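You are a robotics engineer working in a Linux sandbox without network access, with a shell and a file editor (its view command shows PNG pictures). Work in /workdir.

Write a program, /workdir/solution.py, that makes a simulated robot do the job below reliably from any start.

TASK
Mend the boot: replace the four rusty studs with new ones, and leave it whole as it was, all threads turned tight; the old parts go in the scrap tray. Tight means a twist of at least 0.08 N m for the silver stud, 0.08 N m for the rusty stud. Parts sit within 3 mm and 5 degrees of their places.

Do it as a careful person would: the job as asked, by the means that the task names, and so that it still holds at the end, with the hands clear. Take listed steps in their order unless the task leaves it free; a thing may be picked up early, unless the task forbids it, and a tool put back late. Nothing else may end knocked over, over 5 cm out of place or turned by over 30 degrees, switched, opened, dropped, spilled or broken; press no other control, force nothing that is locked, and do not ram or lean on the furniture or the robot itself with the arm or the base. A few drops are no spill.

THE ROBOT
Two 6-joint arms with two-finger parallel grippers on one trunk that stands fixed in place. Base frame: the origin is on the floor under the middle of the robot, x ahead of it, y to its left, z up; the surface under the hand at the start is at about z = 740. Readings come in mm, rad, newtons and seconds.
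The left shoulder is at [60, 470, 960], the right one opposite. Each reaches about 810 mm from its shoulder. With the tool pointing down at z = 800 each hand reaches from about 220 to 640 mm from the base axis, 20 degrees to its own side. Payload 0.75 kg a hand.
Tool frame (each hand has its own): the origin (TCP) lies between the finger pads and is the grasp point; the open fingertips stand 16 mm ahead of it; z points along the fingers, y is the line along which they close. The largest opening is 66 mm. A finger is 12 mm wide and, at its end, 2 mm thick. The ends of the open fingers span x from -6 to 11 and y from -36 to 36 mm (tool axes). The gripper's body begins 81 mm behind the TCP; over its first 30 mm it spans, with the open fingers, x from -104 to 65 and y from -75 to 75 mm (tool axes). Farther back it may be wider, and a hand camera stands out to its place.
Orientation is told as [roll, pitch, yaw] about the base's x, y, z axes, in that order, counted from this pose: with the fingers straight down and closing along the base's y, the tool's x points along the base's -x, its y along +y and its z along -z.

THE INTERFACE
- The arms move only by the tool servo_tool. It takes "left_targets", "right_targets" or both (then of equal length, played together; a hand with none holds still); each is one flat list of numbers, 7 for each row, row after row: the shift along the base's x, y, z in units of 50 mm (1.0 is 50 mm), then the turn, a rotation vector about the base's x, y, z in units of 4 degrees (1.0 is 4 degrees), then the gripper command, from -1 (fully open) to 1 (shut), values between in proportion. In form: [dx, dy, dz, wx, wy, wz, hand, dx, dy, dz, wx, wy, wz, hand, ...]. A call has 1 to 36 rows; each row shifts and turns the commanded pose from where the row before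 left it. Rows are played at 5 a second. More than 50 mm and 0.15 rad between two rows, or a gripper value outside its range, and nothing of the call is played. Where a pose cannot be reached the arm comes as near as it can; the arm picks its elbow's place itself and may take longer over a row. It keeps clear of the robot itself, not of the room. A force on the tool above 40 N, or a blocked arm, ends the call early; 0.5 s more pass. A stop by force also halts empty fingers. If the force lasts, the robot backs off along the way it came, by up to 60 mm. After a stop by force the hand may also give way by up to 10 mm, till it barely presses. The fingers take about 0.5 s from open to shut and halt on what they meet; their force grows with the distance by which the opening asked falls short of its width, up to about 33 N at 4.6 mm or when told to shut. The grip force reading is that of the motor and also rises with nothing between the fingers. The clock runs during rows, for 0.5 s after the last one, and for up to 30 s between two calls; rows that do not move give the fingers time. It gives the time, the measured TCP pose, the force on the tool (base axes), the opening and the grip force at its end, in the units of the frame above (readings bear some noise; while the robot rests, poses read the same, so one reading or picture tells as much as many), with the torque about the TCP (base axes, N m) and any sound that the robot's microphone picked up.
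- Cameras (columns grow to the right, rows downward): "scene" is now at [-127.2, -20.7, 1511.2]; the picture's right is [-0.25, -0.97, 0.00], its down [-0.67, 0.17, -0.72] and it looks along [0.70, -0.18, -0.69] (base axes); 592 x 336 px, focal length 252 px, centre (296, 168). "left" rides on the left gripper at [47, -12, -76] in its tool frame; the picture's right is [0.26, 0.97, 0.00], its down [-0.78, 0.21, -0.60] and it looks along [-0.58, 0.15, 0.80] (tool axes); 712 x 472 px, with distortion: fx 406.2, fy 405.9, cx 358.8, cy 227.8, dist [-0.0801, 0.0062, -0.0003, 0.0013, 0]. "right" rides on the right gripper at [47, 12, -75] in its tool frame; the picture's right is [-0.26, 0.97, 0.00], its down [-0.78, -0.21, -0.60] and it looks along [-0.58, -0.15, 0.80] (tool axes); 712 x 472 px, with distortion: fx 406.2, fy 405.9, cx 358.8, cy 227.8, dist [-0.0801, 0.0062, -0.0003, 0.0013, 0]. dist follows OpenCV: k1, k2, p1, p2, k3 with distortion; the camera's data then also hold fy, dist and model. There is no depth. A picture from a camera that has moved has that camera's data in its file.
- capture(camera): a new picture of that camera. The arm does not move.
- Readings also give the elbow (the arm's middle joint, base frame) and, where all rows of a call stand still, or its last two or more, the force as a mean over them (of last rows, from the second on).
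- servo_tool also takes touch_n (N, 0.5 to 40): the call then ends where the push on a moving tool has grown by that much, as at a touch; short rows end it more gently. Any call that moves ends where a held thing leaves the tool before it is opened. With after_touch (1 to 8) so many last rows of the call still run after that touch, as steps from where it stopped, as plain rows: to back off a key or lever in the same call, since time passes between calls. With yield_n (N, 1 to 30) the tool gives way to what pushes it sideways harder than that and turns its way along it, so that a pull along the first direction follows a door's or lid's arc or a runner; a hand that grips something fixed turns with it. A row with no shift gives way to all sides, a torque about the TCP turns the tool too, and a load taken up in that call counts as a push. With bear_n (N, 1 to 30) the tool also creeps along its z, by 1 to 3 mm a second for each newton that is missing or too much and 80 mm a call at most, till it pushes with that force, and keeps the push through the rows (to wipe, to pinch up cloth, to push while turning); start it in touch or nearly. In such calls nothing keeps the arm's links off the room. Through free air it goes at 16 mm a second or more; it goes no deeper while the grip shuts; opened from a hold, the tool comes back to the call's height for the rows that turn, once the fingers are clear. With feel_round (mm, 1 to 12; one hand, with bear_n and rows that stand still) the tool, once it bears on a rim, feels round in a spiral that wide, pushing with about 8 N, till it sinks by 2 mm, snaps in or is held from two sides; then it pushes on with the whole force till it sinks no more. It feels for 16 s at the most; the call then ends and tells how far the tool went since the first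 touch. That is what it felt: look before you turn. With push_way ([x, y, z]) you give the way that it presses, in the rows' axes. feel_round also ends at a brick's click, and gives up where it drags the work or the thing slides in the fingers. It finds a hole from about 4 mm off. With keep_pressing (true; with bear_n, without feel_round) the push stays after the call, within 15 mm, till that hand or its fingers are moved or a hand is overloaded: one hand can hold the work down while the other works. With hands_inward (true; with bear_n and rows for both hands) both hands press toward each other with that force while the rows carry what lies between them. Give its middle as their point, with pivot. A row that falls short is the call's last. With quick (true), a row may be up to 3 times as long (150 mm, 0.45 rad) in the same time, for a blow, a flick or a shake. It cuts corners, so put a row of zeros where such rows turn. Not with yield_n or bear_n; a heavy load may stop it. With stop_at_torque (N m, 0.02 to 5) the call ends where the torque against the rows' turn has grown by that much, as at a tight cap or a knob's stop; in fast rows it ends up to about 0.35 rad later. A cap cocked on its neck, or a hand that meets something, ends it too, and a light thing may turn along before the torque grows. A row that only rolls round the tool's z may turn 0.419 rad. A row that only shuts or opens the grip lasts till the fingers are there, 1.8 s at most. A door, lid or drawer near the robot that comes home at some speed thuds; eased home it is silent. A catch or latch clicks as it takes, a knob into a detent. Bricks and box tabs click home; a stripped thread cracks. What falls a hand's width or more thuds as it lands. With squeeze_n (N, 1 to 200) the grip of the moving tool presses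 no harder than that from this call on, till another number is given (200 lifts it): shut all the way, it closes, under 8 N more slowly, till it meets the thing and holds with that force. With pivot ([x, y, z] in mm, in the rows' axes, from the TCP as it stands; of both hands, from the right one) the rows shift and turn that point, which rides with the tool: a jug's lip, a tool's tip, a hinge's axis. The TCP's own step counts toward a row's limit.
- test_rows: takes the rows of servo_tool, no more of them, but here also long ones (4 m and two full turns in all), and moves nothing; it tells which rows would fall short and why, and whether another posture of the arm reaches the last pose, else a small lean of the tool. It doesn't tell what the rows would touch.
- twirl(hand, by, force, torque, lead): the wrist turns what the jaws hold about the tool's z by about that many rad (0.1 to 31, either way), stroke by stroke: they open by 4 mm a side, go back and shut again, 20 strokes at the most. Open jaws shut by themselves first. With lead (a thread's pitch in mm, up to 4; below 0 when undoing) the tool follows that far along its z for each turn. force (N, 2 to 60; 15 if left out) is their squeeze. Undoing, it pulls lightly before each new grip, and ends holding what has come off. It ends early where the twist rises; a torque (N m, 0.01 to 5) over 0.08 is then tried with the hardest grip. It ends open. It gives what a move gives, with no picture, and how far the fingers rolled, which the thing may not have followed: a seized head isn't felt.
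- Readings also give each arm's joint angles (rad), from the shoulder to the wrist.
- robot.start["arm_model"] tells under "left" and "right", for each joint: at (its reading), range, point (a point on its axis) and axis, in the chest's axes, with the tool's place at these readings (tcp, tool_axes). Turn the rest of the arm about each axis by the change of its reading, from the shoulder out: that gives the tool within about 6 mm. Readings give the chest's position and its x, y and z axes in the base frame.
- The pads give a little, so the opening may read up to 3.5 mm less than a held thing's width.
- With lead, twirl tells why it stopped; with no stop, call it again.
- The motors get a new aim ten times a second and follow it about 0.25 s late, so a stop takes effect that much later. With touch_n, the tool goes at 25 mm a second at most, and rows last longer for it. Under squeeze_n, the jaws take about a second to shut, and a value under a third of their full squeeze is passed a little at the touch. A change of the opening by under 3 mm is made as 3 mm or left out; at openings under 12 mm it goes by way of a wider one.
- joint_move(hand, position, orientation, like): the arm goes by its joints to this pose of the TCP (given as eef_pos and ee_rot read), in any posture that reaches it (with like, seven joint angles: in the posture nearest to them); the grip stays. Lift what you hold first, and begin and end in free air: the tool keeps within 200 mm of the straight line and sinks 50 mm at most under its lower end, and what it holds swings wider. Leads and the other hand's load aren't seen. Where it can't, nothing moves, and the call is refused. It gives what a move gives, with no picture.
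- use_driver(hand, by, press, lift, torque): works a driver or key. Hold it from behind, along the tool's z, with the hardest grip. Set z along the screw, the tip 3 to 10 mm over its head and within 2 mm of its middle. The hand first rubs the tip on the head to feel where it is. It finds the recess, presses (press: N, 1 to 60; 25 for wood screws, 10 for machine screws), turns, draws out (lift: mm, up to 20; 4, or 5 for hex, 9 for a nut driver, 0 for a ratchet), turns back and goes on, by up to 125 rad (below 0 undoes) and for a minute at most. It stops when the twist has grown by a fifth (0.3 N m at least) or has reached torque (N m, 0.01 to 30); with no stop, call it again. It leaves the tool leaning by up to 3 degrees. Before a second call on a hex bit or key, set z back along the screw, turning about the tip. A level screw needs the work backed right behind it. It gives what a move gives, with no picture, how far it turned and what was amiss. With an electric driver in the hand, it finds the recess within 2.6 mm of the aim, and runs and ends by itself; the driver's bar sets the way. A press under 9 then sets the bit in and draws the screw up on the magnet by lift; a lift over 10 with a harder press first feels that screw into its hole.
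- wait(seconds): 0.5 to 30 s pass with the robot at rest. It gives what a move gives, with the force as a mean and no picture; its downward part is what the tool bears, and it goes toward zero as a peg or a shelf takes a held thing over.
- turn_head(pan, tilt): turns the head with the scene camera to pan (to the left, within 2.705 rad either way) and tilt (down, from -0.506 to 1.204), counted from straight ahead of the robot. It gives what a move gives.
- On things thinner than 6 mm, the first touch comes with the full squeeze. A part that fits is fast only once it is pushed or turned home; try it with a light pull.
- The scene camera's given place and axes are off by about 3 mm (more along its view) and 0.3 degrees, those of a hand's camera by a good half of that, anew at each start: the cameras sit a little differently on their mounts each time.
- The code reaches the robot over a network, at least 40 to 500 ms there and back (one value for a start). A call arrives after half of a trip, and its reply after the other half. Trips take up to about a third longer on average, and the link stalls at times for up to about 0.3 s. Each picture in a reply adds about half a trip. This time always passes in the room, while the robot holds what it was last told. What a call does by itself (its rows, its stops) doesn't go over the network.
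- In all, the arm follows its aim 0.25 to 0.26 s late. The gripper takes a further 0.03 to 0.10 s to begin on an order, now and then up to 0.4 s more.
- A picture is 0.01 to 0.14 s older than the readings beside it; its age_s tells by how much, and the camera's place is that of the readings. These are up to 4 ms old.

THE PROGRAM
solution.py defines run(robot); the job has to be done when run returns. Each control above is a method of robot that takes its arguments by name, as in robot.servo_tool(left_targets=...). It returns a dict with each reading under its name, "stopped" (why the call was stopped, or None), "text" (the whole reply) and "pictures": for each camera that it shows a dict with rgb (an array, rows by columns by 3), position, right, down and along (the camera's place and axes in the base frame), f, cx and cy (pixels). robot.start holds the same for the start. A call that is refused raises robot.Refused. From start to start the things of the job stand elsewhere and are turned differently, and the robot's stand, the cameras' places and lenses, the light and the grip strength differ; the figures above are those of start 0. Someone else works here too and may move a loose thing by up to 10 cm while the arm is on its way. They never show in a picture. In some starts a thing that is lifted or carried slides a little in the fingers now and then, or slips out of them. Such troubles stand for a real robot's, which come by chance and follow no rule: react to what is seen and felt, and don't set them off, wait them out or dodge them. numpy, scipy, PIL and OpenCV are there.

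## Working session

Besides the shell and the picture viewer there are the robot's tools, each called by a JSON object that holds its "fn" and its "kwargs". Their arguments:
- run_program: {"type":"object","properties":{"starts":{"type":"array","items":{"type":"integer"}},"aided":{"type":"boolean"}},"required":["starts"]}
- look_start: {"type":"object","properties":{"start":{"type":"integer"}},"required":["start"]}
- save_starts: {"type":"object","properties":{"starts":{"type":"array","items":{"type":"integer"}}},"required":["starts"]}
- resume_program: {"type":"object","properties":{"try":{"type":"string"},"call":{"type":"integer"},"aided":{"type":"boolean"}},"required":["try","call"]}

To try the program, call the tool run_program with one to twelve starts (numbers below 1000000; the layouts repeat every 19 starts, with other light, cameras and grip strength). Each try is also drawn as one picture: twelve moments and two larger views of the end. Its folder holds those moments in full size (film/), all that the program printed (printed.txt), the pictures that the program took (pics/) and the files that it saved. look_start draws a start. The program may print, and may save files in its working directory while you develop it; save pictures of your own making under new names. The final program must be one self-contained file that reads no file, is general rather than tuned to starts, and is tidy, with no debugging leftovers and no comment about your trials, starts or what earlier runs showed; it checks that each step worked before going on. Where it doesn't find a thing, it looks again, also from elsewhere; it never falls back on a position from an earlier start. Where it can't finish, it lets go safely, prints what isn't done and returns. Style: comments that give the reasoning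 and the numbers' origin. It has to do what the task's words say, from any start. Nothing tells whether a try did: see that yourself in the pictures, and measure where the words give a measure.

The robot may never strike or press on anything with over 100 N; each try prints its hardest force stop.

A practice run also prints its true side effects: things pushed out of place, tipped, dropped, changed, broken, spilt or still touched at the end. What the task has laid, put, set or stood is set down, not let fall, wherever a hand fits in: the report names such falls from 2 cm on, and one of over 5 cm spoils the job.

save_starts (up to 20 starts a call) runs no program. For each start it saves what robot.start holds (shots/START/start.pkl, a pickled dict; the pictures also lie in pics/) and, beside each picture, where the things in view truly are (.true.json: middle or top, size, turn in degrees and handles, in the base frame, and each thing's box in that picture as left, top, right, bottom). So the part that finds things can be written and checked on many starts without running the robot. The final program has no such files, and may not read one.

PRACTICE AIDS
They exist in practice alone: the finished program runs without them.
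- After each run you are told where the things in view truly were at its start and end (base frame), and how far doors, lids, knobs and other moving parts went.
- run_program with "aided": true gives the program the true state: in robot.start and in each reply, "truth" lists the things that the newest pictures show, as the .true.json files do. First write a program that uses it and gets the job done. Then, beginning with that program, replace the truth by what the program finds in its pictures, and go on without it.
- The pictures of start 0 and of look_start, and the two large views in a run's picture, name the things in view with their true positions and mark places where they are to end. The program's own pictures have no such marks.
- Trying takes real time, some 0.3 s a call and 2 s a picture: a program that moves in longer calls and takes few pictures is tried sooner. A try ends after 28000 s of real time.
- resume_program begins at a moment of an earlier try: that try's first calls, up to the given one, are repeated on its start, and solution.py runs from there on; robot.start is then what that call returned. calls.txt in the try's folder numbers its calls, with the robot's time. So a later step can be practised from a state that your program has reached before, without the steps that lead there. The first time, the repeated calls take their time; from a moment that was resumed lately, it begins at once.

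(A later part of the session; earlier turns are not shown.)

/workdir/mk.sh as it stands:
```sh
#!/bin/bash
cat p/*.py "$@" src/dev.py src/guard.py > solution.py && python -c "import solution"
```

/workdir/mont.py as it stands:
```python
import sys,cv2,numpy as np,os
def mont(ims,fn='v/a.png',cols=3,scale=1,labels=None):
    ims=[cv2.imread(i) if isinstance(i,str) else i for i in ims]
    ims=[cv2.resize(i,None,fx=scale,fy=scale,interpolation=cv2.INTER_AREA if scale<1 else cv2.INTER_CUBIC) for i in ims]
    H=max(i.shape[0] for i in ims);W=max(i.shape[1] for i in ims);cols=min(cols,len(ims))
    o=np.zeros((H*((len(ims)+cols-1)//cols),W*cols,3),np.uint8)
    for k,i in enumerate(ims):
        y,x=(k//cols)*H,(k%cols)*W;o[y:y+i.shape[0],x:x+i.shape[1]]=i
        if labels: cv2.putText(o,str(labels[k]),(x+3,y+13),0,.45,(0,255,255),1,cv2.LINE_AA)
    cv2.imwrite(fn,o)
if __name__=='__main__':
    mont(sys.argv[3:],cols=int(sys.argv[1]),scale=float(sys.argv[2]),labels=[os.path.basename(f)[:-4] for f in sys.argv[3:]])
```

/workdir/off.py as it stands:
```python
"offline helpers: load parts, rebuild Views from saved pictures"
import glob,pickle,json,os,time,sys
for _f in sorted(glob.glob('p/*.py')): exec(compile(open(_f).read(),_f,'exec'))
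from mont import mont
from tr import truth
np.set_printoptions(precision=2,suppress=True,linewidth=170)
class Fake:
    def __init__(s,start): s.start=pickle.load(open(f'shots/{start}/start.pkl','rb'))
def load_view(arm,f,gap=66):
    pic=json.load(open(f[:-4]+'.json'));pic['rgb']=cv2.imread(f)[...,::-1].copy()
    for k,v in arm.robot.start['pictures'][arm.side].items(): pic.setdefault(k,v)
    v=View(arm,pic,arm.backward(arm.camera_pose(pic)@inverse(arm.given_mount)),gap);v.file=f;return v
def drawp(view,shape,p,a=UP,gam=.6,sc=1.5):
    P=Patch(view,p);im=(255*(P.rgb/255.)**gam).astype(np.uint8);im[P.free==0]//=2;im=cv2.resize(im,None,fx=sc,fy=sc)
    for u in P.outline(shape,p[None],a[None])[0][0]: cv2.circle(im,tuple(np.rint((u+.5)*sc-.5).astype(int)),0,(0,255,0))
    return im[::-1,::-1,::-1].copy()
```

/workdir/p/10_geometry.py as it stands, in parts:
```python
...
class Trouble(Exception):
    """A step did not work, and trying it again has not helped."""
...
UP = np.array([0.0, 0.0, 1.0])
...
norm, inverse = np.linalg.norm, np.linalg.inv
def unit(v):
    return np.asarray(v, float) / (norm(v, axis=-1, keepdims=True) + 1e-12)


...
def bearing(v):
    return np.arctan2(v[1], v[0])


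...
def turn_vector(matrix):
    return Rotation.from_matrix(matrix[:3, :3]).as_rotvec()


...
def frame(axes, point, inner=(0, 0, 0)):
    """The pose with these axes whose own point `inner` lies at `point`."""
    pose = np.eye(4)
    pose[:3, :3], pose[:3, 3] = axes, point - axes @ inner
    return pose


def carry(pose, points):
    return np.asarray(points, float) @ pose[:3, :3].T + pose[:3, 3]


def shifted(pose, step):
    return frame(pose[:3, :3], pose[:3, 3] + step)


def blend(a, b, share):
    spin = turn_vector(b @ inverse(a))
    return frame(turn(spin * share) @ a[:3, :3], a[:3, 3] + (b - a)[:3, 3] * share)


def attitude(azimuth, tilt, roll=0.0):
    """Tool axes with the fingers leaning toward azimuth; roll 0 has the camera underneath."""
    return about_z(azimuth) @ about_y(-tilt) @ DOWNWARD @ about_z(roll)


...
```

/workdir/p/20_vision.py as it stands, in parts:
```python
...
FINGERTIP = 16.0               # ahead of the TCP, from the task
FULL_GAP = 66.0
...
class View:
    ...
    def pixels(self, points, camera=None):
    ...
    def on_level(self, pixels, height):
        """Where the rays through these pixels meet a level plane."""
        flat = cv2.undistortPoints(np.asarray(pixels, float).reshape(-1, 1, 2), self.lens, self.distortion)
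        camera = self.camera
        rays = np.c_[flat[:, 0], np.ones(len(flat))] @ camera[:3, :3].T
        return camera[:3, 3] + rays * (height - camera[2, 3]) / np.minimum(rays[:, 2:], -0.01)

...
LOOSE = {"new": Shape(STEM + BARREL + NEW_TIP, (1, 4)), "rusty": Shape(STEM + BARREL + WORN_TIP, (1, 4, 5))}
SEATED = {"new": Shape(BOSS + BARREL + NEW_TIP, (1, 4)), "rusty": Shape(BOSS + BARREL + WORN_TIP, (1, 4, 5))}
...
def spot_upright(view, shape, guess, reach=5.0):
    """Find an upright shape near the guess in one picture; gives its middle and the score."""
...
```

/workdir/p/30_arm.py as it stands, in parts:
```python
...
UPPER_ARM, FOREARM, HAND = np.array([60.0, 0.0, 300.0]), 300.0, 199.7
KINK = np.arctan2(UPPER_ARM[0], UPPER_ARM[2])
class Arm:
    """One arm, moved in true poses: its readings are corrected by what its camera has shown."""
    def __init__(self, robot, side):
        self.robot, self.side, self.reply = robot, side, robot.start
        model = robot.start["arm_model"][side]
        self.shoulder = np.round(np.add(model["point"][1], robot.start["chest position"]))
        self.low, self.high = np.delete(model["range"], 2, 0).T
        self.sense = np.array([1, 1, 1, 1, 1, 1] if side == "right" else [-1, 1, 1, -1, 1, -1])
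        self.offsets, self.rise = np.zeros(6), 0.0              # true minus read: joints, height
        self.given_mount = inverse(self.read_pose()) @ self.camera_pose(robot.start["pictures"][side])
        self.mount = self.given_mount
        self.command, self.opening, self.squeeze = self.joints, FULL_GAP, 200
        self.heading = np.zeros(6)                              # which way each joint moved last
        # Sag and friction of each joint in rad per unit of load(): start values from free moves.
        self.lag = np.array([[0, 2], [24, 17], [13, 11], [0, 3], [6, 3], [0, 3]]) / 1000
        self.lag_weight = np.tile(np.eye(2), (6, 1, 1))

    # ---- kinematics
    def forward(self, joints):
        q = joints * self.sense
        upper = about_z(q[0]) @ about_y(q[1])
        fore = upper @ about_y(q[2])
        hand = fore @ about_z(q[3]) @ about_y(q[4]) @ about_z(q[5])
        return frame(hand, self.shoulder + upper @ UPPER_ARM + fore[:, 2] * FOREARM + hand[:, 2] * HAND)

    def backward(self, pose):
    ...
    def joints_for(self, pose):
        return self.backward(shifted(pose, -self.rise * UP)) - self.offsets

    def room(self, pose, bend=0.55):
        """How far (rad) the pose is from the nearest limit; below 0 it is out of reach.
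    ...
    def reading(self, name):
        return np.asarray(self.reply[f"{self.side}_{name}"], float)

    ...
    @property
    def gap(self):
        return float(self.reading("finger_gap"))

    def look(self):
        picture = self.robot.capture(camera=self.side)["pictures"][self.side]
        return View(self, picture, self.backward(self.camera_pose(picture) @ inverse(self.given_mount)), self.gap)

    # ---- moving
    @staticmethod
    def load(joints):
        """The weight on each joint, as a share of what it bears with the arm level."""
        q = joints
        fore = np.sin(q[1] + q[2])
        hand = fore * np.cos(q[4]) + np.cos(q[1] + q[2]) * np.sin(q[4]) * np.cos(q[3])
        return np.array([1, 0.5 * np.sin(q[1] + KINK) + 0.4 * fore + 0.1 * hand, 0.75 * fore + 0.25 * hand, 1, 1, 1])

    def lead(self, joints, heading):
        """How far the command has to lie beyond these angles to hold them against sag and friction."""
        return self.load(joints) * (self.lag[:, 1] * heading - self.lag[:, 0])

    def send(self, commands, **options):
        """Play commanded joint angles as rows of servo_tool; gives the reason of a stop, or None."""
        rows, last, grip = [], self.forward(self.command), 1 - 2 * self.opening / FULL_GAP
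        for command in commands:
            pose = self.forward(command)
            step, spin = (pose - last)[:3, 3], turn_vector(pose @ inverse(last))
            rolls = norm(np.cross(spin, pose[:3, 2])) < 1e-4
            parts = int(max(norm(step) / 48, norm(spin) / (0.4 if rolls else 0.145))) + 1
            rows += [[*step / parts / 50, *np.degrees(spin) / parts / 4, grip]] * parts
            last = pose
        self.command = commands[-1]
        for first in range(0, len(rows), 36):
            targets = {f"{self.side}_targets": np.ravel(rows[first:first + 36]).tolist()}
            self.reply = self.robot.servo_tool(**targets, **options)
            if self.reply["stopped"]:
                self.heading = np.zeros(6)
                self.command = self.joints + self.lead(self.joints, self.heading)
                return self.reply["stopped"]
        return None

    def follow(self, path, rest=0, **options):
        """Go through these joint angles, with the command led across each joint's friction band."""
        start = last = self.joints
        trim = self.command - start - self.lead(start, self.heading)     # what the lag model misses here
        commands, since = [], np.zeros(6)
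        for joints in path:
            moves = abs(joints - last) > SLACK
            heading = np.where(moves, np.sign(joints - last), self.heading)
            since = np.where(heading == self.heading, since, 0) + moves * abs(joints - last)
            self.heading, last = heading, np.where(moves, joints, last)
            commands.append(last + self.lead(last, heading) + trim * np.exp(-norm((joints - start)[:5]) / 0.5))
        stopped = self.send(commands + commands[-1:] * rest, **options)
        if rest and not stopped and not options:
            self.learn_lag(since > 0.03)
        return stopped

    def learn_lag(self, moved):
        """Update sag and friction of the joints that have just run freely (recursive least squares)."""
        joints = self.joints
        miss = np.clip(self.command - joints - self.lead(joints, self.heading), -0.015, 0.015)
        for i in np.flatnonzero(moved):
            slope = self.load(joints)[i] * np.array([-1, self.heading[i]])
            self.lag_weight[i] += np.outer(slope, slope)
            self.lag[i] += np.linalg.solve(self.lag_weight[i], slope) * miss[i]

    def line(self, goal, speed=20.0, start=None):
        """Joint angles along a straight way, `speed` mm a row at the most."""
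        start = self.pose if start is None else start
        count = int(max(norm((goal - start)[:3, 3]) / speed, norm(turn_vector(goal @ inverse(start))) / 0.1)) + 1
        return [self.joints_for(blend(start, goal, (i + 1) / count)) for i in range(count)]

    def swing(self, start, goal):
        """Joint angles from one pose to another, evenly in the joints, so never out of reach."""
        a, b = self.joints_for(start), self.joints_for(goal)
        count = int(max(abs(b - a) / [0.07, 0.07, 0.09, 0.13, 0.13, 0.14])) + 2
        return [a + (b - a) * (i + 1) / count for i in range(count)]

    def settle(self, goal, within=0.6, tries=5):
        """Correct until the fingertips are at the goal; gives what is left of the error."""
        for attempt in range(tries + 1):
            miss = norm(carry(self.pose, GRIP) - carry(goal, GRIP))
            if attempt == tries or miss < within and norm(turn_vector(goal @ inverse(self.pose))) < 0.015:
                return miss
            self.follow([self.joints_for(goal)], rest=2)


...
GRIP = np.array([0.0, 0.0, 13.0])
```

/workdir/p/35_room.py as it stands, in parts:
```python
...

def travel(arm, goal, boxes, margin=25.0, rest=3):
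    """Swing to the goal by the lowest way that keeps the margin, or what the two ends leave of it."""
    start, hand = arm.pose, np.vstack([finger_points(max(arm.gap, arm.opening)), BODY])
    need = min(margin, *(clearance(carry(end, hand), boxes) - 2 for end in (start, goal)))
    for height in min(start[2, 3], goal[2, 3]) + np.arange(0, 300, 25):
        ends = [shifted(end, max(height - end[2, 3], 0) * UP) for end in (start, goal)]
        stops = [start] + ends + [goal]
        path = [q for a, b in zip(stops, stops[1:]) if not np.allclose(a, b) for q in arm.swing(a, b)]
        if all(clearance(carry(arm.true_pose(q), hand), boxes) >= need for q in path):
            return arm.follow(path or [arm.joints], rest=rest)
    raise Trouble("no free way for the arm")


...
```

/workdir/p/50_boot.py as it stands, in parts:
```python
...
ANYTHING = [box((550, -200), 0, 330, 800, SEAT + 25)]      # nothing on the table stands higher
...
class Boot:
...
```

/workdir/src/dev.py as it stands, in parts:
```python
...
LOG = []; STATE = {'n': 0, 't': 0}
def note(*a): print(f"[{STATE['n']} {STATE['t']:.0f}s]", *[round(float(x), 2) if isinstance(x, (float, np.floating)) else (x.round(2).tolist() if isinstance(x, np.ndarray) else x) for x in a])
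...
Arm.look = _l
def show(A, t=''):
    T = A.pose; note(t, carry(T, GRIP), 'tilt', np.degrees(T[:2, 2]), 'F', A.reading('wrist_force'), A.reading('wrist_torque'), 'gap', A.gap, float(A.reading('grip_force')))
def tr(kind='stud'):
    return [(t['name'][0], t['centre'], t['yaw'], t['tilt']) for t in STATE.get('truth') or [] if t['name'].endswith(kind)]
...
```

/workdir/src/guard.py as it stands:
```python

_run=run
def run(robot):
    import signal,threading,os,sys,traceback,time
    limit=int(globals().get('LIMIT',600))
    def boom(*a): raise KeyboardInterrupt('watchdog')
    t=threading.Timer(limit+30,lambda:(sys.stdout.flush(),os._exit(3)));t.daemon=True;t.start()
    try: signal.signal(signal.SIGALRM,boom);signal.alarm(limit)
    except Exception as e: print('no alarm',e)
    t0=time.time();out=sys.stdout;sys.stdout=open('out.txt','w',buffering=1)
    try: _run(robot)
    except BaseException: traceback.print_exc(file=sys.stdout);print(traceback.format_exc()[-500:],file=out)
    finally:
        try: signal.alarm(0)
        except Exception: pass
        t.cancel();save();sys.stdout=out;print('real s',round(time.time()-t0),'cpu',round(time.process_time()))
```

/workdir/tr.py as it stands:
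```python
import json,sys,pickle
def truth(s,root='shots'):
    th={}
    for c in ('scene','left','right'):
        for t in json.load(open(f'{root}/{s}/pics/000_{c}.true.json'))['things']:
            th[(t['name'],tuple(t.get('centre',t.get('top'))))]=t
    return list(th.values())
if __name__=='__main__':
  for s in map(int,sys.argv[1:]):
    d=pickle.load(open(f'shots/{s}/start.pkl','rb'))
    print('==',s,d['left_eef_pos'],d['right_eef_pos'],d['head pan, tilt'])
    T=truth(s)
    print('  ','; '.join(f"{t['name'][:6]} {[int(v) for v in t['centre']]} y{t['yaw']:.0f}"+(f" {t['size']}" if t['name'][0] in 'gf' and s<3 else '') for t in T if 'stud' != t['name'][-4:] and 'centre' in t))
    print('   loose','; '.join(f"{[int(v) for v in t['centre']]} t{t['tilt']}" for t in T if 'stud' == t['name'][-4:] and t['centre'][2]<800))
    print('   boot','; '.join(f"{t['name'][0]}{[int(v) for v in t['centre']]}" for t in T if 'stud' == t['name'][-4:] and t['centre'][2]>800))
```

```bash
cd /workdir; cat top.txt | cut -c1-90 | head -14; cat plot.py; cat > b7.py <<'E'
exec(open('off.py').read())
L=[e for e in pickle.load(open('runs/012_start8/log.pkl','rb')) if 'cmd' in e]
q0=L[0]['cmd'];A=Arm(Fake(8),'right')
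for e in L[8:]:
    print(e['tag'][:2],*['%4.0f'%v for v in (e['cmd']-q0)[1:2]*1000],'|',*['%5.1f'%v for v in (e['q']-e['cmd'])*1000],'|',*['%3.0f'%v for v in (np.delete(e['r']['right_joint angles'],2)-q0)*1000])
E
python b7.py
```

```text
top - 15:51:28 up  9:48,  0 users,  load average: 0.41, 0.10, 0.06
Tasks: 95 total, 1 running, 94 sleep, 0 d-sleep, 0 stopped, 0 zombie
%Cpu(s):  0.0 us,  0.0 sy,  0.0 ni,100.0 id,  0.0 wa,  0.0 hi,  0.0 si,  0.0 st 
MiB Mem :   3984.7 total,   3387.4 free,    516.9 used,    299.5 buff/cache     
MiB Swap:      0.0 total,      0.0 free,      0.0 used.   3467.9 avail Mem 

  PID USER      PR  NI    VIRT    RES    SHR S  %CPU  %MEM     TIME+ COMMAND
    1 root      10 -10   69948  16268  10048 S   0.0   0.4   1:21.65 process_a+
    2 root      20   0       0      0      0 S   0.0   0.0   0:00.02 kthreadd
    3 root      20   0       0      0      0 S   0.0   0.0   0:00.00 pool_work+
    4 root       0 -20       0      0      0 I   0.0   0.0   0:00.00 kworker/R+
    5 root       0 -20       0      0      0 I   0.0   0.0   0:00.00 kworker/R+
    6 root       0 -20       0      0      0 I   0.0   0.0   0:00.00 kworker/R+
    7 root       0 -20       0      0      0 I   0.0   0.0   0:00.00 kworker/R+
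import numpy as np,cv2
def plots(panels,fn,cols=3,W=420,H=260):
    "panels: list of (title,[(x,y,color)...])"
    rows=(len(panels)+cols-1)//cols;im=np.full((rows*H,cols*W,3),255,np.uint8)
    C=[(200,0,0),(0,0,220),(0,150,0),(0,140,220),(150,0,150),(90,90,90)]
    for i,(t,S) in enumerate(panels):
        ox,oy=(i%cols)*W,(i//cols)*H
        X=np.concatenate([np.ravel(s[0]) for s in S]);Y=np.concatenate([np.ravel(s[1]) for s in S])
        x0,x1,y0,y1=X.min(),X.max()+1e-9,Y.min(),Y.max()+1e-9
        f=lambda x,y:(int(ox+50+(x-x0)/(x1-x0)*(W-60)),int(oy+H-22-(y-y0)/(y1-y0)*(H-42)))
        cv2.rectangle(im,f(x0,y0),f(x1,y1),(180,180,180))
        if y0<0<y1: cv2.line(im,f(x0,0),f(x1,0),(200,200,200))
        if x0<0<x1: cv2.line(im,f(0,y0),f(0,y1),(200,200,200))
        for k,s in enumerate(S):
            for x,y in zip(s[0],s[1]): cv2.circle(im,f(x,y),2,C[k%6],-1)
        for s,p in((t,(ox+50,oy+14)),(f'{y1:.3g}',(ox+1,oy+28)),(f'{y0:.3g}',(ox+1,oy+H-24)),(f'{x0:.3g}',(ox+45,oy+H-6)),(f'{x1:.3g}',(ox+W-50,oy+H-6))): cv2.putText(im,s,p,0,.42,(0,0,0),1,cv2.LINE_AA)
    cv2.imwrite(fn,im)
ra   40 |  -5.2   1.1   5.6  -1.0  -1.1  -9.4 |   7  43  31  19  21  11
ra   45 |  -5.2   4.6   3.4  -3.5  -0.2  -2.0 |   9  52  31  20  24  20
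ra   50 |  -0.8   0.2   6.1  -3.2  -2.9   2.7 |  14  52  38  22  24  27
ra   55 |  -2.0   4.4   2.5  -3.7  -0.1   1.6 |  14  61  38  24  29  27
ra   60 |  -3.1   5.5   1.4  -4.2   1.2  -0.5 |  16  68  40  26  33  29
ra   65 |  -4.6   6.5   2.2   0.4  -0.4  -3.7 |  16  73  45  32  33  30
ra   65 |  -4.4   6.6   2.0   0.5  -0.4  -3.4 |  16  73  45  32  33  30
ra   65 |  -4.4   6.6   2.0   0.5  -0.4  -3.4 |  16  73  45  32  33  30
ra   65 |  -4.4   6.6   2.0   0.5  -0.4  -3.4 |  16  73  45  32  33  30
ra   60 |  -2.3  11.8   5.5   0.8   0.8   2.0 |  16  73  45  31  31  32
ra   55 |  -0.9  16.0  10.2   1.8   1.2   0.6 |  16  73  45  28  31  29
ra   50 |   1.4  21.7  11.1  -0.8   4.4   2.9 |  16  71  43  24  29  27
ra   45 |   1.8  25.9  12.4   1.9   1.1   2.7 |  16  71  42  24  26  25
ra   40 |   1.1  28.3  12.7   4.3   3.9   5.2 |  14  69  38  24  26  23
ra   35 |   2.1  28.0  14.0   2.5   4.5  -1.5 |  12  64  36  20  24  15
ra   30 |   2.7  28.6  13.4   2.4   4.6  -0.1 |  12  59  33  16  21  15
ra   25 |   2.8  28.4  10.1   2.0   7.2   1.0 |  11  54  26  14  21  13
ra   20 |   4.0  26.1  13.7   0.9   5.5   4.1 |  11  47  26  12  17  13
ra   15 |   5.2  28.3  15.4  -0.1   4.3   5.2 |   9  43  24   8  12  11
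ra   10 |   5.5  26.4  14.5  -1.1   4.2   7.4 |   9  38  19   6  12  11
ra    5 |   3.9  27.9  14.0   0.4   1.6   5.3 |   5  35  15   2   5   8
ra    0 |   3.0  29.7  10.6   1.8   3.9   4.8 |   4  31   8   2   5   4
ra   -5 |   1.3  27.0  13.3   1.3   2.1   5.8 |  -0  24   7  -0  -0   3
ra  -10 |  -2.1  31.7  10.5   4.6   3.2  -6.6 |  -5  22   1  -0  -0 -11
ra  -15 |  -1.5  27.7  11.8   4.7   5.0  -4.5 |  -5  14   0  -2  -2 -13
ra  -20 |   0.6  25.2  16.8   5.2  -0.7  -1.0 |  -5   7   0  -5  -9 -13
ra  -25 |   2.4  28.2  17.0  -3.1   1.5   1.7 |  -5   5  -4 -14  -9 -13
ra  -25 |   2.5  27.8  16.8  -3.8   0.1   1.9 |  -5   5  -4 -14  -9 -13
ra  -25 |   2.5  27.8  16.8  -3.8   0.1   1.9 |  -5   5  -4 -14  -9 -13
ra  -25 |   2.5  27.7  16.6  -3.8   0.4   1.9 |  -5   5  -4 -14  -9 -13
ra  -20 |  -0.1  22.6  13.5  -3.5  -6.6  -2.1 |  -5   5  -4 -12 -14 -13
ra  -15 |  -1.3  17.7   9.5  -3.3  -4.3   0.1 |  -5   5  -4 -12  -9  -6
ra  -10 |  -3.3  13.6   5.2  -4.3   0.0  -1.2 |  -5   5  -4 -10  -4  -6
ra   -5 |  -4.3   8.8   3.1  -6.1  -2.2  -3.2 |  -5   5  -4  -8  -4  -6
ra    0 |  -4.8   3.6   2.0  -3.0  -3.6  -5.7 |  -3   5   0  -2  -2  -4
ra    5 |  -0.9   2.6   0.7  -5.9  -2.4  -0.8 |  -0   8   1  -2   3   1
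ra   10 |  -2.3   3.5  -1.5  -7.3  -0.8  -3.5 |   2  15   3  -2   5   3
ra   15 |  -2.4   4.6   2.2  -3.5  -0.7  -4.8 |   2  21  10   5   8   3
ra   20 |  -3.2   4.3   0.4  -0.3  -1.1  -5.8 |   4  26  12  10  10   4
ra   25 |  -2.8   3.6   2.0  -3.9  -2.8  -4.4 |   5  29  17  10  12   8
ra   30 |  -1.9   2.6   2.8  -6.7  -3.8  -4.7 |   7  35  21  10  14  10
ra   35 |  -3.9   4.4   0.8  -7.5  -4.3   1.7 |   7  42  22  10  15  18
ra   40 |  -5.4   0.5   3.6  -0.9  -5.9  -0.5 |   7  42  29  19  15  20
ra   45 |  -4.5  -0.4   2.4  -3.1  -4.1  -0.9 |   9  47  31  20  19  22
ra   50 |  -3.0   3.3   0.8  -3.6  -5.9   0.7 |  12  55  31  20  22  25
ra   55 |  -2.1   4.3  -1.7  -6.7  -2.1   0.2 |  14  59  35  22  26  27
ra   55 |  -2.0   4.1  -1.1  -6.7  -2.5   0.3 |  14  59  35  22  26  27
ra   55 |  -2.0   4.1  -1.1  -6.7  -2.5   0.3 |  14  59  35  22  26  27
ju   10 |  -1.3  25.3   5.8  -1.1   6.0   1.8 |  16  36  21  28  35  29
ju   55 |  -2.3   4.6  -8.1   0.1   6.6   1.1 |  14  61  28  28  36  29
ju   10 |  -1.5  27.9   6.8  -1.8   5.9   1.4 |  16  40  22  28  35  29
ju   55 |  -1.7   9.8 -10.0  -1.9   6.3   1.8 |  14  66  26  28  35  29
ju   10 |  -2.5  31.9   4.5  -1.2   6.1   0.3 |  14  43  21  26  35  27
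ju   55 |  -2.7   7.5  -4.1  -1.5   4.6  -1.4 |  14  62  33  28  33  25
ju   10 |  -2.3  31.0   3.0  -1.4   8.5  -1.4 |  14  42  19  28  36  25
ju   55 |  -2.4   1.5   1.5  -1.1   0.5  -1.0 |  14  59  36  28  31  25
ju   10 |  -2.2  30.5   4.1  -1.4   8.0  -1.3 |  14  42  21  28  36  27
ju   55 |  -1.6   6.1  -5.7  -0.8   3.1   1.7 |  16  62  31  28  31  29
ap   55 |  -0.9   8.0   0.6  -2.0  -1.5  -2.6 |  16  64  36  26  28  23
ap   55 |  -5.3   6.6  -3.6  -2.4  -0.1  -7.7 |  12  62  31  26  29  20
ap   55 |  -2.0   5.7  -0.5  -4.6  -3.6  -4.1 |  14  62  36  24  26  23
ap   55 |  -4.4   8.2   0.9  -3.2  -7.0  -3.8 |  12  64  36  26  24  22
ap   55 |  -2.6   3.0   3.0  -2.8  -3.9  -1.0 |  14  59  40  26  24  27
ap   55 |  -3.3   6.5  -1.4  -2.4  -4.4  -1.7 |  14  62  35  26  24  25
ro   55 |  -3.3   6.5  -1.4  -2.4  -4.4  -1.7 |  14  62  35  26  24  25
ro   55 |  -3.0   9.2  -0.3  -1.0  -0.7  -2.3 |  14  66  36  28  28 324
ro   55 |  -2.9   8.4   0.8  -1.2  -2.2   3.2 |  14  66  36  28  28  30
ro   55 |  -3.0  10.3  -0.0  -0.9   1.6  -4.5 |  14  66  36  28  29 322
ro   55 |  -2.9  10.2   1.3  -1.0   1.8   1.0 |  14  66  38  28  29  29
ro   55 |  -2.5   9.3   4.0  -0.2  -2.5 -11.1 |  14  66  40  28  28 317
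ro   55 |  -2.0   9.7   3.7  -0.9  -0.1   1.7 |  14  66  40  28  29  29
ro   55 |  -2.1   9.9   3.6  -0.3   1.1   1.0 |  14  66  40  28  29 327
ti   55 |  -2.1   9.9   3.6  -0.3   1.1   1.0 |  14  66  40  28  29 327
ti   55 |  -2.2   9.9   3.6  -0.3   1.1   1.0 |  14  66  40  28  29 327
ti   55 |  -2.2   9.9   3.6  -0.3   1.1   1.0 |  14  66  40  28  29 327
ti   55 |  -2.2   9.9   3.6  -0.3   1.1   1.0 |  14  66  40  28  29 327
ti   55 |  -2.0  10.0   3.4  -0.3   1.1   1.2 |  14  66  40  28  29 327
ti   55 |  -2.0  10.0   3.4  -0.3   1.1   1.2 |  14  66  40  28  29 327
```

```bash
cd /workdir; cat > b7.py <<'E'
exec(open('off.py').read())
for s in(8,2,10,12):
  L=[e for e in pickle.load(open(f'runs/012_start{s}/log.pkl','rb')) if 'cmd' in e];A=Arm(Fake(s),'right')
  X=np.array([np.r_[(A.forward(e['q'])-A.forward(e['cmd']))[:3,3],1000*turn_vector(A.forward(e['q'])@inverse(A.forward(e['cmd']))),1000*(e['q']-e['cmd'])] for e in L])
  up=np.r_[8:14,46:54];dn=np.r_[25:35];ap=[i for i,e in enumerate(L) if e['tag']=='approach']
  R=np.vstack([X[i]-X[i].mean(0) for i in(up,dn,ap)]);print(s,'sd',R.std(0)[:6],R.std(0)[6:])
  ld=A.load(L[0]['q']);print('  sag',(X[up].mean(0)+X[dn].mean(0))[6:]/2/ld,'fric',(X[dn].mean(0)-X[up].mean(0))[6:]/2/ld,'appr',(X[ap].mean(0)-X[up].mean(0))[6:])
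  ju=[i for i,e in enumerate(L) if e['tag']=='jump'];print('  jump dn',(X[ju[::2]].mean(0)-X[dn].mean(0))[7:9],'up',(X[ju[1::2]].mean(0)-X[up].mean(0))[7:9],'auto',np.array([np.corrcoef(R[:23,k],R[1:24,k])[0,1] for k in range(6)]))
print(ld,L[0]['q'])
E
python b7.py
```

```text
8 sd [0.75 0.46 0.65 2.33 2.82 2.51] [1.84 1.89 2.06 2.2  2.04 3.56]
  sag [-0.59 27.77 11.02 -0.98  0.33  0.22] fric [ 2.83 22.04  7.86  2.44  2.73  2.  ] appr [ 0.32  3.13 -2.47  0.5  -1.01 -1.71]
  jump dn [ 1.51 -8.89] up [ 2.7  -7.58] auto [0.6  0.24 0.21 0.23 0.69 0.27]
2 sd [0.52 0.33 0.59 1.88 2.26 2.55] [1.46 1.59 2.75 1.52 2.55 2.65]
  sag [ 0.12 28.24  9.53 -0.02  1.58  0.66] fric [ 4.07 22.2   5.13  0.75  4.62  4.11] appr [ 1.6   2.61 -1.54 -1.59 -0.45  0.86]
  jump dn [-1.01  1.59] up [ 0.67 -2.52] auto [ 0.42  0.15 -0.04  0.43  0.38  0.01]
10 sd [0.48 0.52 0.87 1.85 2.33 2.39] [1.43 2.29 2.11 1.51 2.28 2.72]
  sag [ 0.63 27.7  11.71  0.48 -0.05 -0.13] fric [ 2.94 24.61  6.82  2.04  4.15  2.57] appr [ 0.23  2.54 -1.65 -0.36  0.4   0.72]
  jump dn [-2.81 -2.35] up [-0.04 -3.59] auto [0.38 0.07 0.57 0.04 0.33 0.47]
12 sd [0.5  0.48 0.42 1.48 1.26 2.35] [1.18 1.43 1.94 1.42 1.43 2.81]
  sag [ 0.31 28.44 11.07  0.14 -0.68 -0.19] fric [ 2.72 22.06  8.23  3.37  4.43  1.33] appr [-1.54  0.27 -1.59  3.37  1.39 -2.67]
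  jump dn [-0.31  2.46] up [-0.93  2.77] auto [ 0.38  0.23 -0.01  0.03  0.26  0.22]
[1.   0.56 0.73 1.   1.   1.  ] [0.36 0.14 1.61 0.   1.41 0.36]
```

```bash
cd /workdir
cat > crop.py <<'E'
import sys,glob,cv2,numpy as np
from mont import mont
run=sys.argv[1];ims=[];lab=[]
for n in sys.argv[2:]:
    if '_' in n: run=n;continue
    f=glob.glob(f'runs/{run}/pics/{int(n):03d}_*.png')[0];im=cv2.imread(f)[70:300,230:490]
    ims.append((255*(im/255.)**.6).astype(np.uint8)[::-1,::-1]);lab.append(n)
mont(ims,cols=4,scale=1.4,labels=lab)
E
python crop.py 011_start8 27 34 37 43 71 113 127 011_start2 37
```

```text
Traceback (most recent call last):
  File "/workdir/crop.py", line 6, in <module>
    f=glob.glob(f'runs/{run}/pics/{int(n):03d}_*.png')[0];im=cv2.imread(f)[70:300,230:490]
      ~~~~~~~~~~~~~~~~~~~~~~~~~~~~~~~~~~~~~~~~~~~~~~~~^^^
IndexError: list index out of range
```

View /workdir/v/a.png

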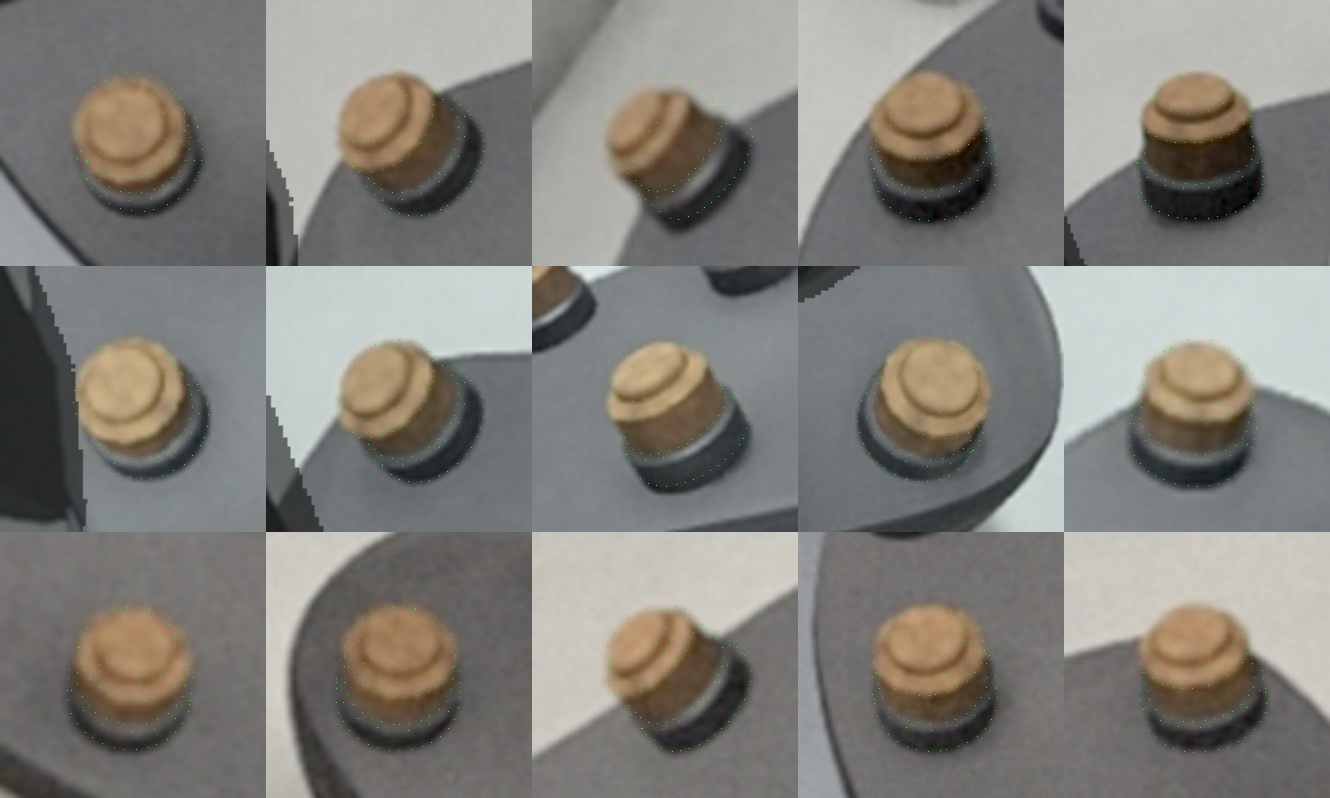

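```bash
cd /workdir; ls runs/011_start8/pics | grep png | tr '\n' ' '; ls runs/011_start8; grep -c capture runs/011_start8/calls.txt; grep capture runs/011_start8/calls.txt | cut -d' ' -f1 | tr '\n' ' '
```

```text
000_left.png 000_right.png 000_scene.png 002_right.png 005_right.png 007_right.png 010_right.png 012_right.png 015_right.png 017_right.png 020_right.png 022_right.png 033_right.png 042_right.png 045_right.png 052_right.png 067_right.png 069_right.png 071_right.png 088_right.png 106_right.png 122_right.png 139_right.png 155_right.png 171_right.png 173_right.png 175_right.png 187_right.png 189_right.png calls.txt
film
film.png
log.pkl
out.txt
pics
printed.txt
solution.py
26
2 4 6 8 10 12 14 16 18 27 34 37 43 54 56 58 71 85 99 113 127 141 143 145 156 158 
```

```bash
cd /workdir; cat >> off.py <<'E'
class Run:
    def __init__(s,run):
        s.run=run;s.start=int(run.split('start')[1].split('_')[0]);s.log=pickle.load(open(f'runs/{run}/log.pkl','rb'))
        F=sorted([f for f in glob.glob(f'runs/{run}/pics/*.png') if '/000_' not in f],key=lambda f:int(f.split('/')[-1].split('_')[0]))
        C=[e for e in s.log if e['call']=='capture'];s.cap={e['n']:(e,f) for e,f in zip(C,F)}
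        if len(C)!=len(F): print('pics',len(F),'captures',len(C))
        s.fake=Fake(0)
    def view(s,n,arm=None):
        e,f=s.cap[n];A=arm or Arm(s.fake,e['kw']['camera'])
        if arm is None: A.offsets,A.rise,A.mount,_,A.given_mount=e['cal']
        v=load_view(A,f,e['cal'][3]);v.truth=e['r'].get('truth');v.n=n;return v
E
cat > crop.py <<'E'
"crop.py [full] run n n ... : close-ups between the fingers"
exec(open('off.py').read())
ims=[];lab=[];full=False
for n in sys.argv[1:]:
    if n=='full': full=True;continue
    if '_' in n: R=Run(n);continue
    n=min(R.cap,key=lambda k:abs(k-int(n)));im=cv2.imread(R.cap[n][1]);im=im if full else im[70:300,230:490]
    ims.append((255*(im/255.)**.6).astype(np.uint8)[::-1,::-1]);lab.append(n)
mont(ims,cols=3 if full else 4,scale=.66 if full else 1.3,labels=lab)
E
python crop.py 011_start8 27 34 37 43 71 113 127 011_start2 37
```

```text
(no output)
```

View /workdir/v/a.png

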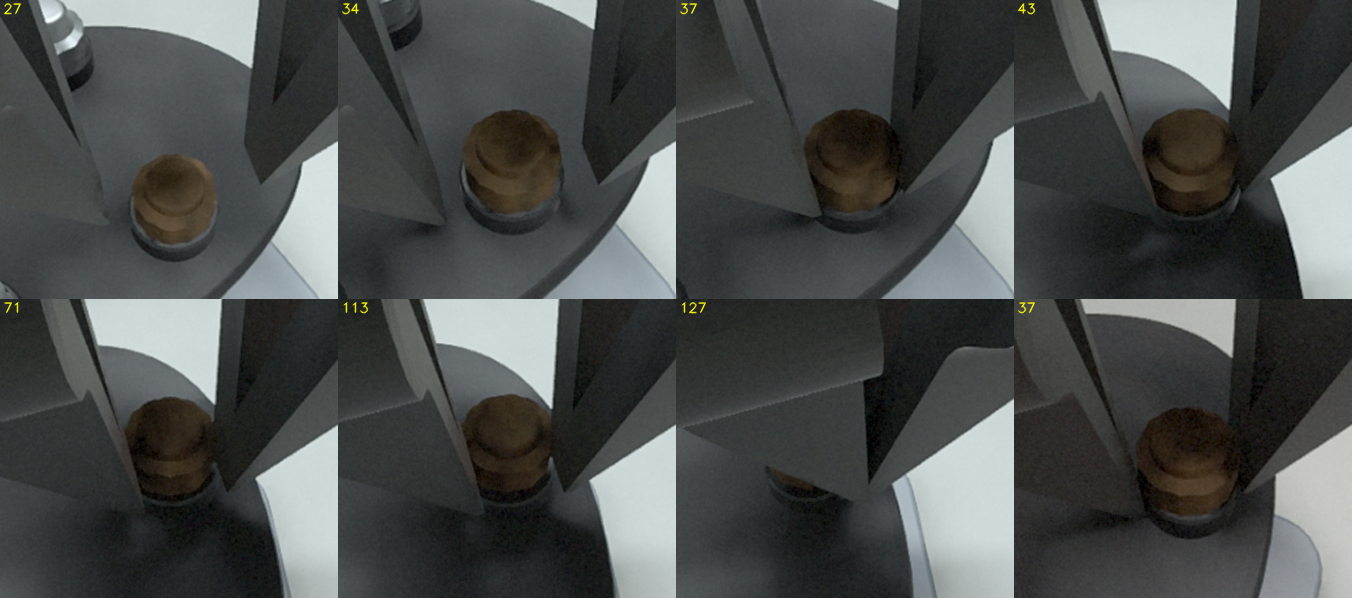

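```bash
cd /workdir; python - <<'E'
s=open('p/30_arm.py').read()
a=s.index("        self.command, self.opening, self.squeeze");b=s.index("    # ---- kinematics")
s=s[:a]+'''        self.command, self.opening = self.joints, FULL_GAP
        self.trim = np.zeros((2, 6))            # what lead() has lately missed, going back and forth

'''+s[b:]
s=s[:s.index("    # ---- moving")]+'''    # ---- moving
    def lead(self, q, heading):
        """How far the command must lie beyond the angles q to bring the soft joints there.

        Sag and friction (mrad) were fitted to free moves; both grow with the weight on a joint."""
        fore = np.sin(q[1] + q[2])
        hand = fore * np.cos(q[4]) + np.cos(q[1] + q[2]) * np.sin(q[4]) * np.cos(q[3])
        shoulder, elbow = 0.5 * np.sin(q[1] + KINK) + 0.4 * fore + 0.1 * hand, 0.75 * fore + 0.25 * hand
        sag = np.array([0, 28 * shoulder, 11 * elbow, -15 * fore * np.sin(q[3]) * np.sin(q[4]), 9 * hand, 0])
        friction = np.array([2.5, 21 * abs(shoulder), 7 * elbow, 2.5, 4, 2.5])
        trim = np.where(heading > 0, self.trim[1], self.trim[0])
        return (friction * heading - sag) / 1000 + trim * abs(heading)

    def send(self, commands, **options):
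        """Play commanded joint angles as rows of servo_tool; gives the reason of a stop, or None."""
        rows, last, grip = [], self.forward(self.command), 1 - 2 * self.opening / FULL_GAP
        for command in commands:
            pose = self.forward(command)
            step, spin = (pose - last)[:3, 3], turn_vector(pose @ inverse(last))
            parts = int(max(norm(step) / 48, norm(spin) / 0.145) / (3 if options.get("quick") else 1)) + 1
            rows += [[*step / parts / 50, *np.degrees(spin) / parts / 4, grip]] * parts
            last = pose
        self.command = commands[-1]
        for first in range(0, len(rows), 36):
            targets = {f"{self.side}_targets": np.ravel(rows[first:first + 36]).tolist()}
            self.reply = self.robot.servo_tool(**targets, **options)
            if self.reply["stopped"]:
                self.command = self.joints      # a stop makes the measured pose the commanded one
                return self.reply["stopped"]
        return None

    def follow(self, path, rest=1, learn=0.35, **options):
        """Go through these joint angles, leading each command across its joint's friction band.

        `learn` is the share of the final miss that goes into the trim; 0 for moves in contact."""
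        last, command, heading, commands = self.joints, self.command, np.zeros(6), []
        for joints in path:
            # Turning a joint back for less than the 1.5 mrad by which every move scatters only adds noise.
            moves = (abs(joints - last) > 0.0015) | ((joints - last) * heading > 0)
            heading, last = np.where(moves, np.sign(joints - last), heading), np.where(moves, joints, last)
            command = np.where(heading != 0, last + self.lead(last, heading), command)
            commands.append(command)
        stopped = self.send(commands + commands[-1:] * rest, **options)
        note_lag(self, last, heading, learn and not stopped, path)
        if not stopped:
            miss = learn * np.clip(last - self.joints, -0.015, 0.015)
            self.trim = np.clip(self.trim + miss * [heading < 0, heading > 0], -0.04, 0.04)
        return stopped

    def move(self, goal, speed=12.0, **options):
        """Go straight to the goal at `speed` mm a row at the most."""
        start = self.pose
        rows = max(norm((goal - start)[:3, 3]) / speed, norm(turn_vector(goal @ inverse(start))) / 0.1)
        return self.follow([self.joints_for(blend(start, goal, share)) for share in eased(rows)], **options)

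    def swing(self, start, goal):
        """Joint angles from one pose to another, evenly in the joints and so never out of reach."""
        a, b = self.joints_for(start), self.joints_for(goal)
        return [a + (b - a) * share for share in eased(max(abs(b - a) / [0.08, 0.08, 0.11, 0.18, 0.18, 0.3]))]

    def settle(self, goal, within=1.0, tries=4):
        """Correct until the fingertips are at the goal; gives what is left of the miss."""
        for attempt in range(tries + 1):
            miss = norm(carry(self.pose, FINGERTIP * UP) - carry(goal, FINGERTIP * UP))
            if miss < within or attempt == tries:
                return miss
            self.follow([self.joints_for(goal)], learn=0.5)

    def grip(self, opening, **options):
        """Move the fingers alone; a row that does only that lasts till they are there."""
        self.opening = opening
        self.send([self.command], **options)
        return self.gap


def eased(rows):
    """Shares of a way that is `rows` long at full speed, with a gentle start and end."""
    steps = np.r_[0.25, 0.6, np.ones(int(max(rows - 0.7, 0))), 0.6, 0.25] if rows > 0.5 else np.ones(2)
    return np.cumsum(steps) / steps.sum()


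'''
open('p/30_arm.py','w').write(s)
s=open('p/35_room.py').read()
s=s.replace("rest=3):","rest=2):").replace("return arm.follow(path or [arm.joints], rest=rest)","return arm.follow(path or [arm.joints], rest=rest, quick=True)")
open('p/35_room.py','w').write(s)
s=open('src/dev.py').read()
s=s.replace("def show(A","def note_lag(A, last, heading, free, path): LOG[-1].update(side=A.side, cmd=A.command.copy(), q=A.joints, want=last, heading=heading, free=free, trim=A.trim.copy(), steps=len(path), run=abs(path[-1] - path[max(len(path) - 4, 0)]))\ndef show(A").replace("carry(T, GRIP)","carry(T, [3, 0, 16])")
open('src/dev.py','w').write(s)
E
cat > p/55_thread.py <<'E'
# ---------------------------------------------------------------------------- turning a stud
PITCH = 0.9
CLEAR_GAP = 30.0               # 4.5 mm a side round the boss


def grip_point(tilt, depth):
    """Where the barrel's middle lies in a tool that leans by tilt against the stud's axis.

    The fingers' lowest corner reaches `depth` below that middle, and the more they lean, the
    nearer it is to the axis, so that most of the barrel's flat stays covered."""
    c, s = np.cos(tilt), np.sin(abs(tilt))
    beside = 4.85 * max(1 - abs(tilt) / 0.75, 0)
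    return np.array([3.35 + np.sign(tilt) * (4.85 - c * beside - s * depth), 0, FINGERTIP + s * beside - c * depth])


class Thread:
    """Turns the stud on one seat, stroke by stroke, looking at it before each new grip.

    twirl only rolls round the tool's z, but far seats are out of an upright hand's reach. So
    the hand leans as much as it must, and swings round the stud's axis as far as it then can."""

    def __init__(self, arm, seat, kind):
        self.arm, self.kind, self.centre, self.floor = arm, kind, seat.copy(), seat[2]
        self.outward = bearing(seat - arm.shoulder)
        swings, spans = np.arange(-2.9, 2.91, 0.05), {}
        for self.tilt in [0.0155, *np.arange(0.13, 0.74, 0.06)]:      # 0.0155 has the wrist on the stud's axis
            fine = [swing for swing in swings if arm.room(self.pose(swing), bend=0.6) > 0]
            if fine:
                spans[self.tilt] = (fine[0], fine[-1])
        if not spans:
            raise Trouble("a stud is out of reach")
        self.tilt = max(spans, key=lambda tilt: np.ptp(spans[tilt]) - 0.9 * tilt)
        self.span = spans[self.tilt]
        note("thread", self.centre, norm((seat - arm.shoulder)[:2]), np.degrees(self.tilt), np.degrees(self.span))

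    @property
    def height(self):
        return self.centre[2] - self.floor

    def pose(self, swing):
        depth = np.clip(2.0 + 0.6 * self.height, 2.0, 3.5)
        return frame(attitude(self.outward + swing, self.tilt), self.centre, grip_point(self.tilt, depth))

    def arc(self, angle):
        return angle * eased(abs(angle) / (0.4 if self.tilt < 0.05 else min(0.3, 0.1 / np.sin(self.tilt))))

    def sight(self, trust=0.35, reach=5.0):
        """Update the stud's place from a picture. Its size there tells the height only roughly."""
        view = self.arm.look()
        seen, score = spot_upright(view, (SEATED if self.height < 0.5 else LOOSE)[self.kind], self.centre, reach)
        note("  sight", seen - self.centre, score, "h", self.height, nearest_truth(self.centre))
        if score > 0.4:
            self.centre = view.on_level(view.pixels(seen), self.centre[2] + trust * (seen[2] - self.centre[2]))[0]
        return score > 0.4

    def approach(self, swing, boxes):
        arm = self.arm
        arm.opening = CLEAR_GAP
        travel(arm, shifted(self.pose(swing), 30 * UP), boxes)
        self.sight(0.0, 12.0)
        arm.move(shifted(self.pose(swing), UP), 6)

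    def take(self, swing, **options):
        arm = self.arm
        self.sight()
        miss = arm.settle(self.pose(swing), 1.5, 3)
        gap = arm.grip(0, **options)
        note("  take", miss, gap, carry(inverse(arm.pose), self.centre) - carry(inverse(self.pose(swing)), self.centre))
        return 13 < gap < 18.3

    def turn(self, angle, **options):
        """Turn the gripped stud; above 0 undoes it."""
        arm, start = self.arm, self.arm.pose
        axis = unit(carry(start, -HAND * UP) - self.centre) if self.tilt < 0.05 else UP
        held, lead = carry(inverse(start), self.centre), PITCH / (2 * np.pi) * UP
        path = [frame(turn(axis * a) @ start[:3, :3], self.centre + lead * a, held) for a in self.arc(angle)]
        stopped = arm.follow([arm.joints_for(pose) for pose in path], rest=0, learn=0, quick=True, **options)
        self.centre = self.centre + lead * angle
        self.centre[2] = max(self.centre[2], self.floor)
        note("  turn", carry(arm.pose, held) - self.centre, arm.reading("wrist_force"), arm.reading("wrist_torque"), arm.gap)
        return stopped

    def go_back(self, start, end):
        arm = self.arm
        arm.opening = CLEAR_GAP
        arm.follow([arm.joints] + [arm.joints_for(self.pose(start + a)) for a in self.arc(end - start)], quick=True)

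    def comes_off(self):
        """Pull lightly: the soft arm turns 2.5 mm into a few newtons, well short of lifting the boot."""
        arm, start = self.arm, self.arm.pose
        for step in (2.5, 5.0):
            arm.follow([arm.joints_for(shifted(start, step * UP))], learn=0)
            rise = (carry(arm.pose, FINGERTIP * UP) - carry(start, FINGERTIP * UP))
            note("  pull", rise, arm.reading("wrist_force"), arm.gap)
            if rise[2] < step * 0.75 - 1.0:
                arm.send([arm.joints_for(start) + arm.lead(arm.joints, np.zeros(6))])
                return False
        return True


E
cat >> src/dev.py <<'E'
def nearest_truth(p):
    T = tr()
    if not T: return None
    t = min(T, key=lambda t: norm(np.array(t[1]) - p)); return (t[0], [int(v) for v in t[1]], int(t[2]), t[3])
E
cat > src/e7.py <<'E'
LIMIT=1500
def run(robot):
    A=Arm(robot,'right');L=Arm(robot,'left')
    travel(L,frame(attitude(0,0),np.array([350,470,1020.])),ANYTHING)
    B=Boot(A)
    mode=[t for t in robot.start['truth'] if t['name'].endswith('boot')][0]['centre'][0]
    seat=(min if mode<500 else max)(B.seats,key=lambda s:norm(s-A.shoulder)).copy()
    T=Thread(A,seat,'rusty');a,b=T.span;T.approach(a,[]);tot=0
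    for k in range(40):
        if T.take(a):
            T.turn(b-a);tot+=b-a
            if T.height>3.5 and T.comes_off(): break
            T.go_back(b,a)
        else: A.grip(CLEAR_GAP)
        if tot>9*6.28: return
    note('OFF after',tot/6.283,T.height);A.look();note(nearest_truth(T.centre))
    P=shifted(A.pose,-5*UP);A.move(shifted(P,25*UP),5);v=A.look();note(nearest_truth(T.centre));show(A)
    held=carry(inverse(P),T.centre);p,sc=spot_upright(v,LOOSE['rusty'],carry(v.tool,held));note('inhand',held,carry(inverse(v.tool),p),sc);held=carry(inverse(v.tool),p)
    A.move(shifted(P,25*UP+P[:3,0]*[25,25,0]),8,rest=2);A.look()
    P=frame(P[:3,:3],np.r_[T.centre[:2],T.floor+6],held)
    A.move(shifted(P,6*UP),8,rest=2);note(A.settle(shifted(P,6*UP),.7));A.look();note(nearest_truth(T.centre))
    for z in(2,0,-2,-4):
        A.move(shifted(P,z*UP),2,learn=0);note('down',z,carry(A.pose,held)-carry(P,held),A.reading('wrist_force'))
    A.look();note(nearest_truth(T.centre));T.centre=carry(A.pose,held)
    T.turn(a-b);A.look();note(nearest_truth(T.centre));tot=b-a
    if T.comes_off(): note('NOT CAUGHT');return
    for k in range(40):
        T.go_back(a,b)
        T.take(b,squeeze_n=8 if T.height<2 else 200)
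        T.turn(a-b);tot+=b-a
        if tot>8*6.28: break
    for sq in(5,8,12,16,22,200):
        T.go_back(a if sq==5 else b-.9,b);T.take(b,squeeze_n=sq);show(A,f'squeeze {sq}')
        for k in range(3): T.turn(-.3)
    T.go_back(b-.9,b);T.sight();A.move(shifted(A.pose,30*UP))
E
./mk.sh src/e7.py
```

```text
(no output)
```

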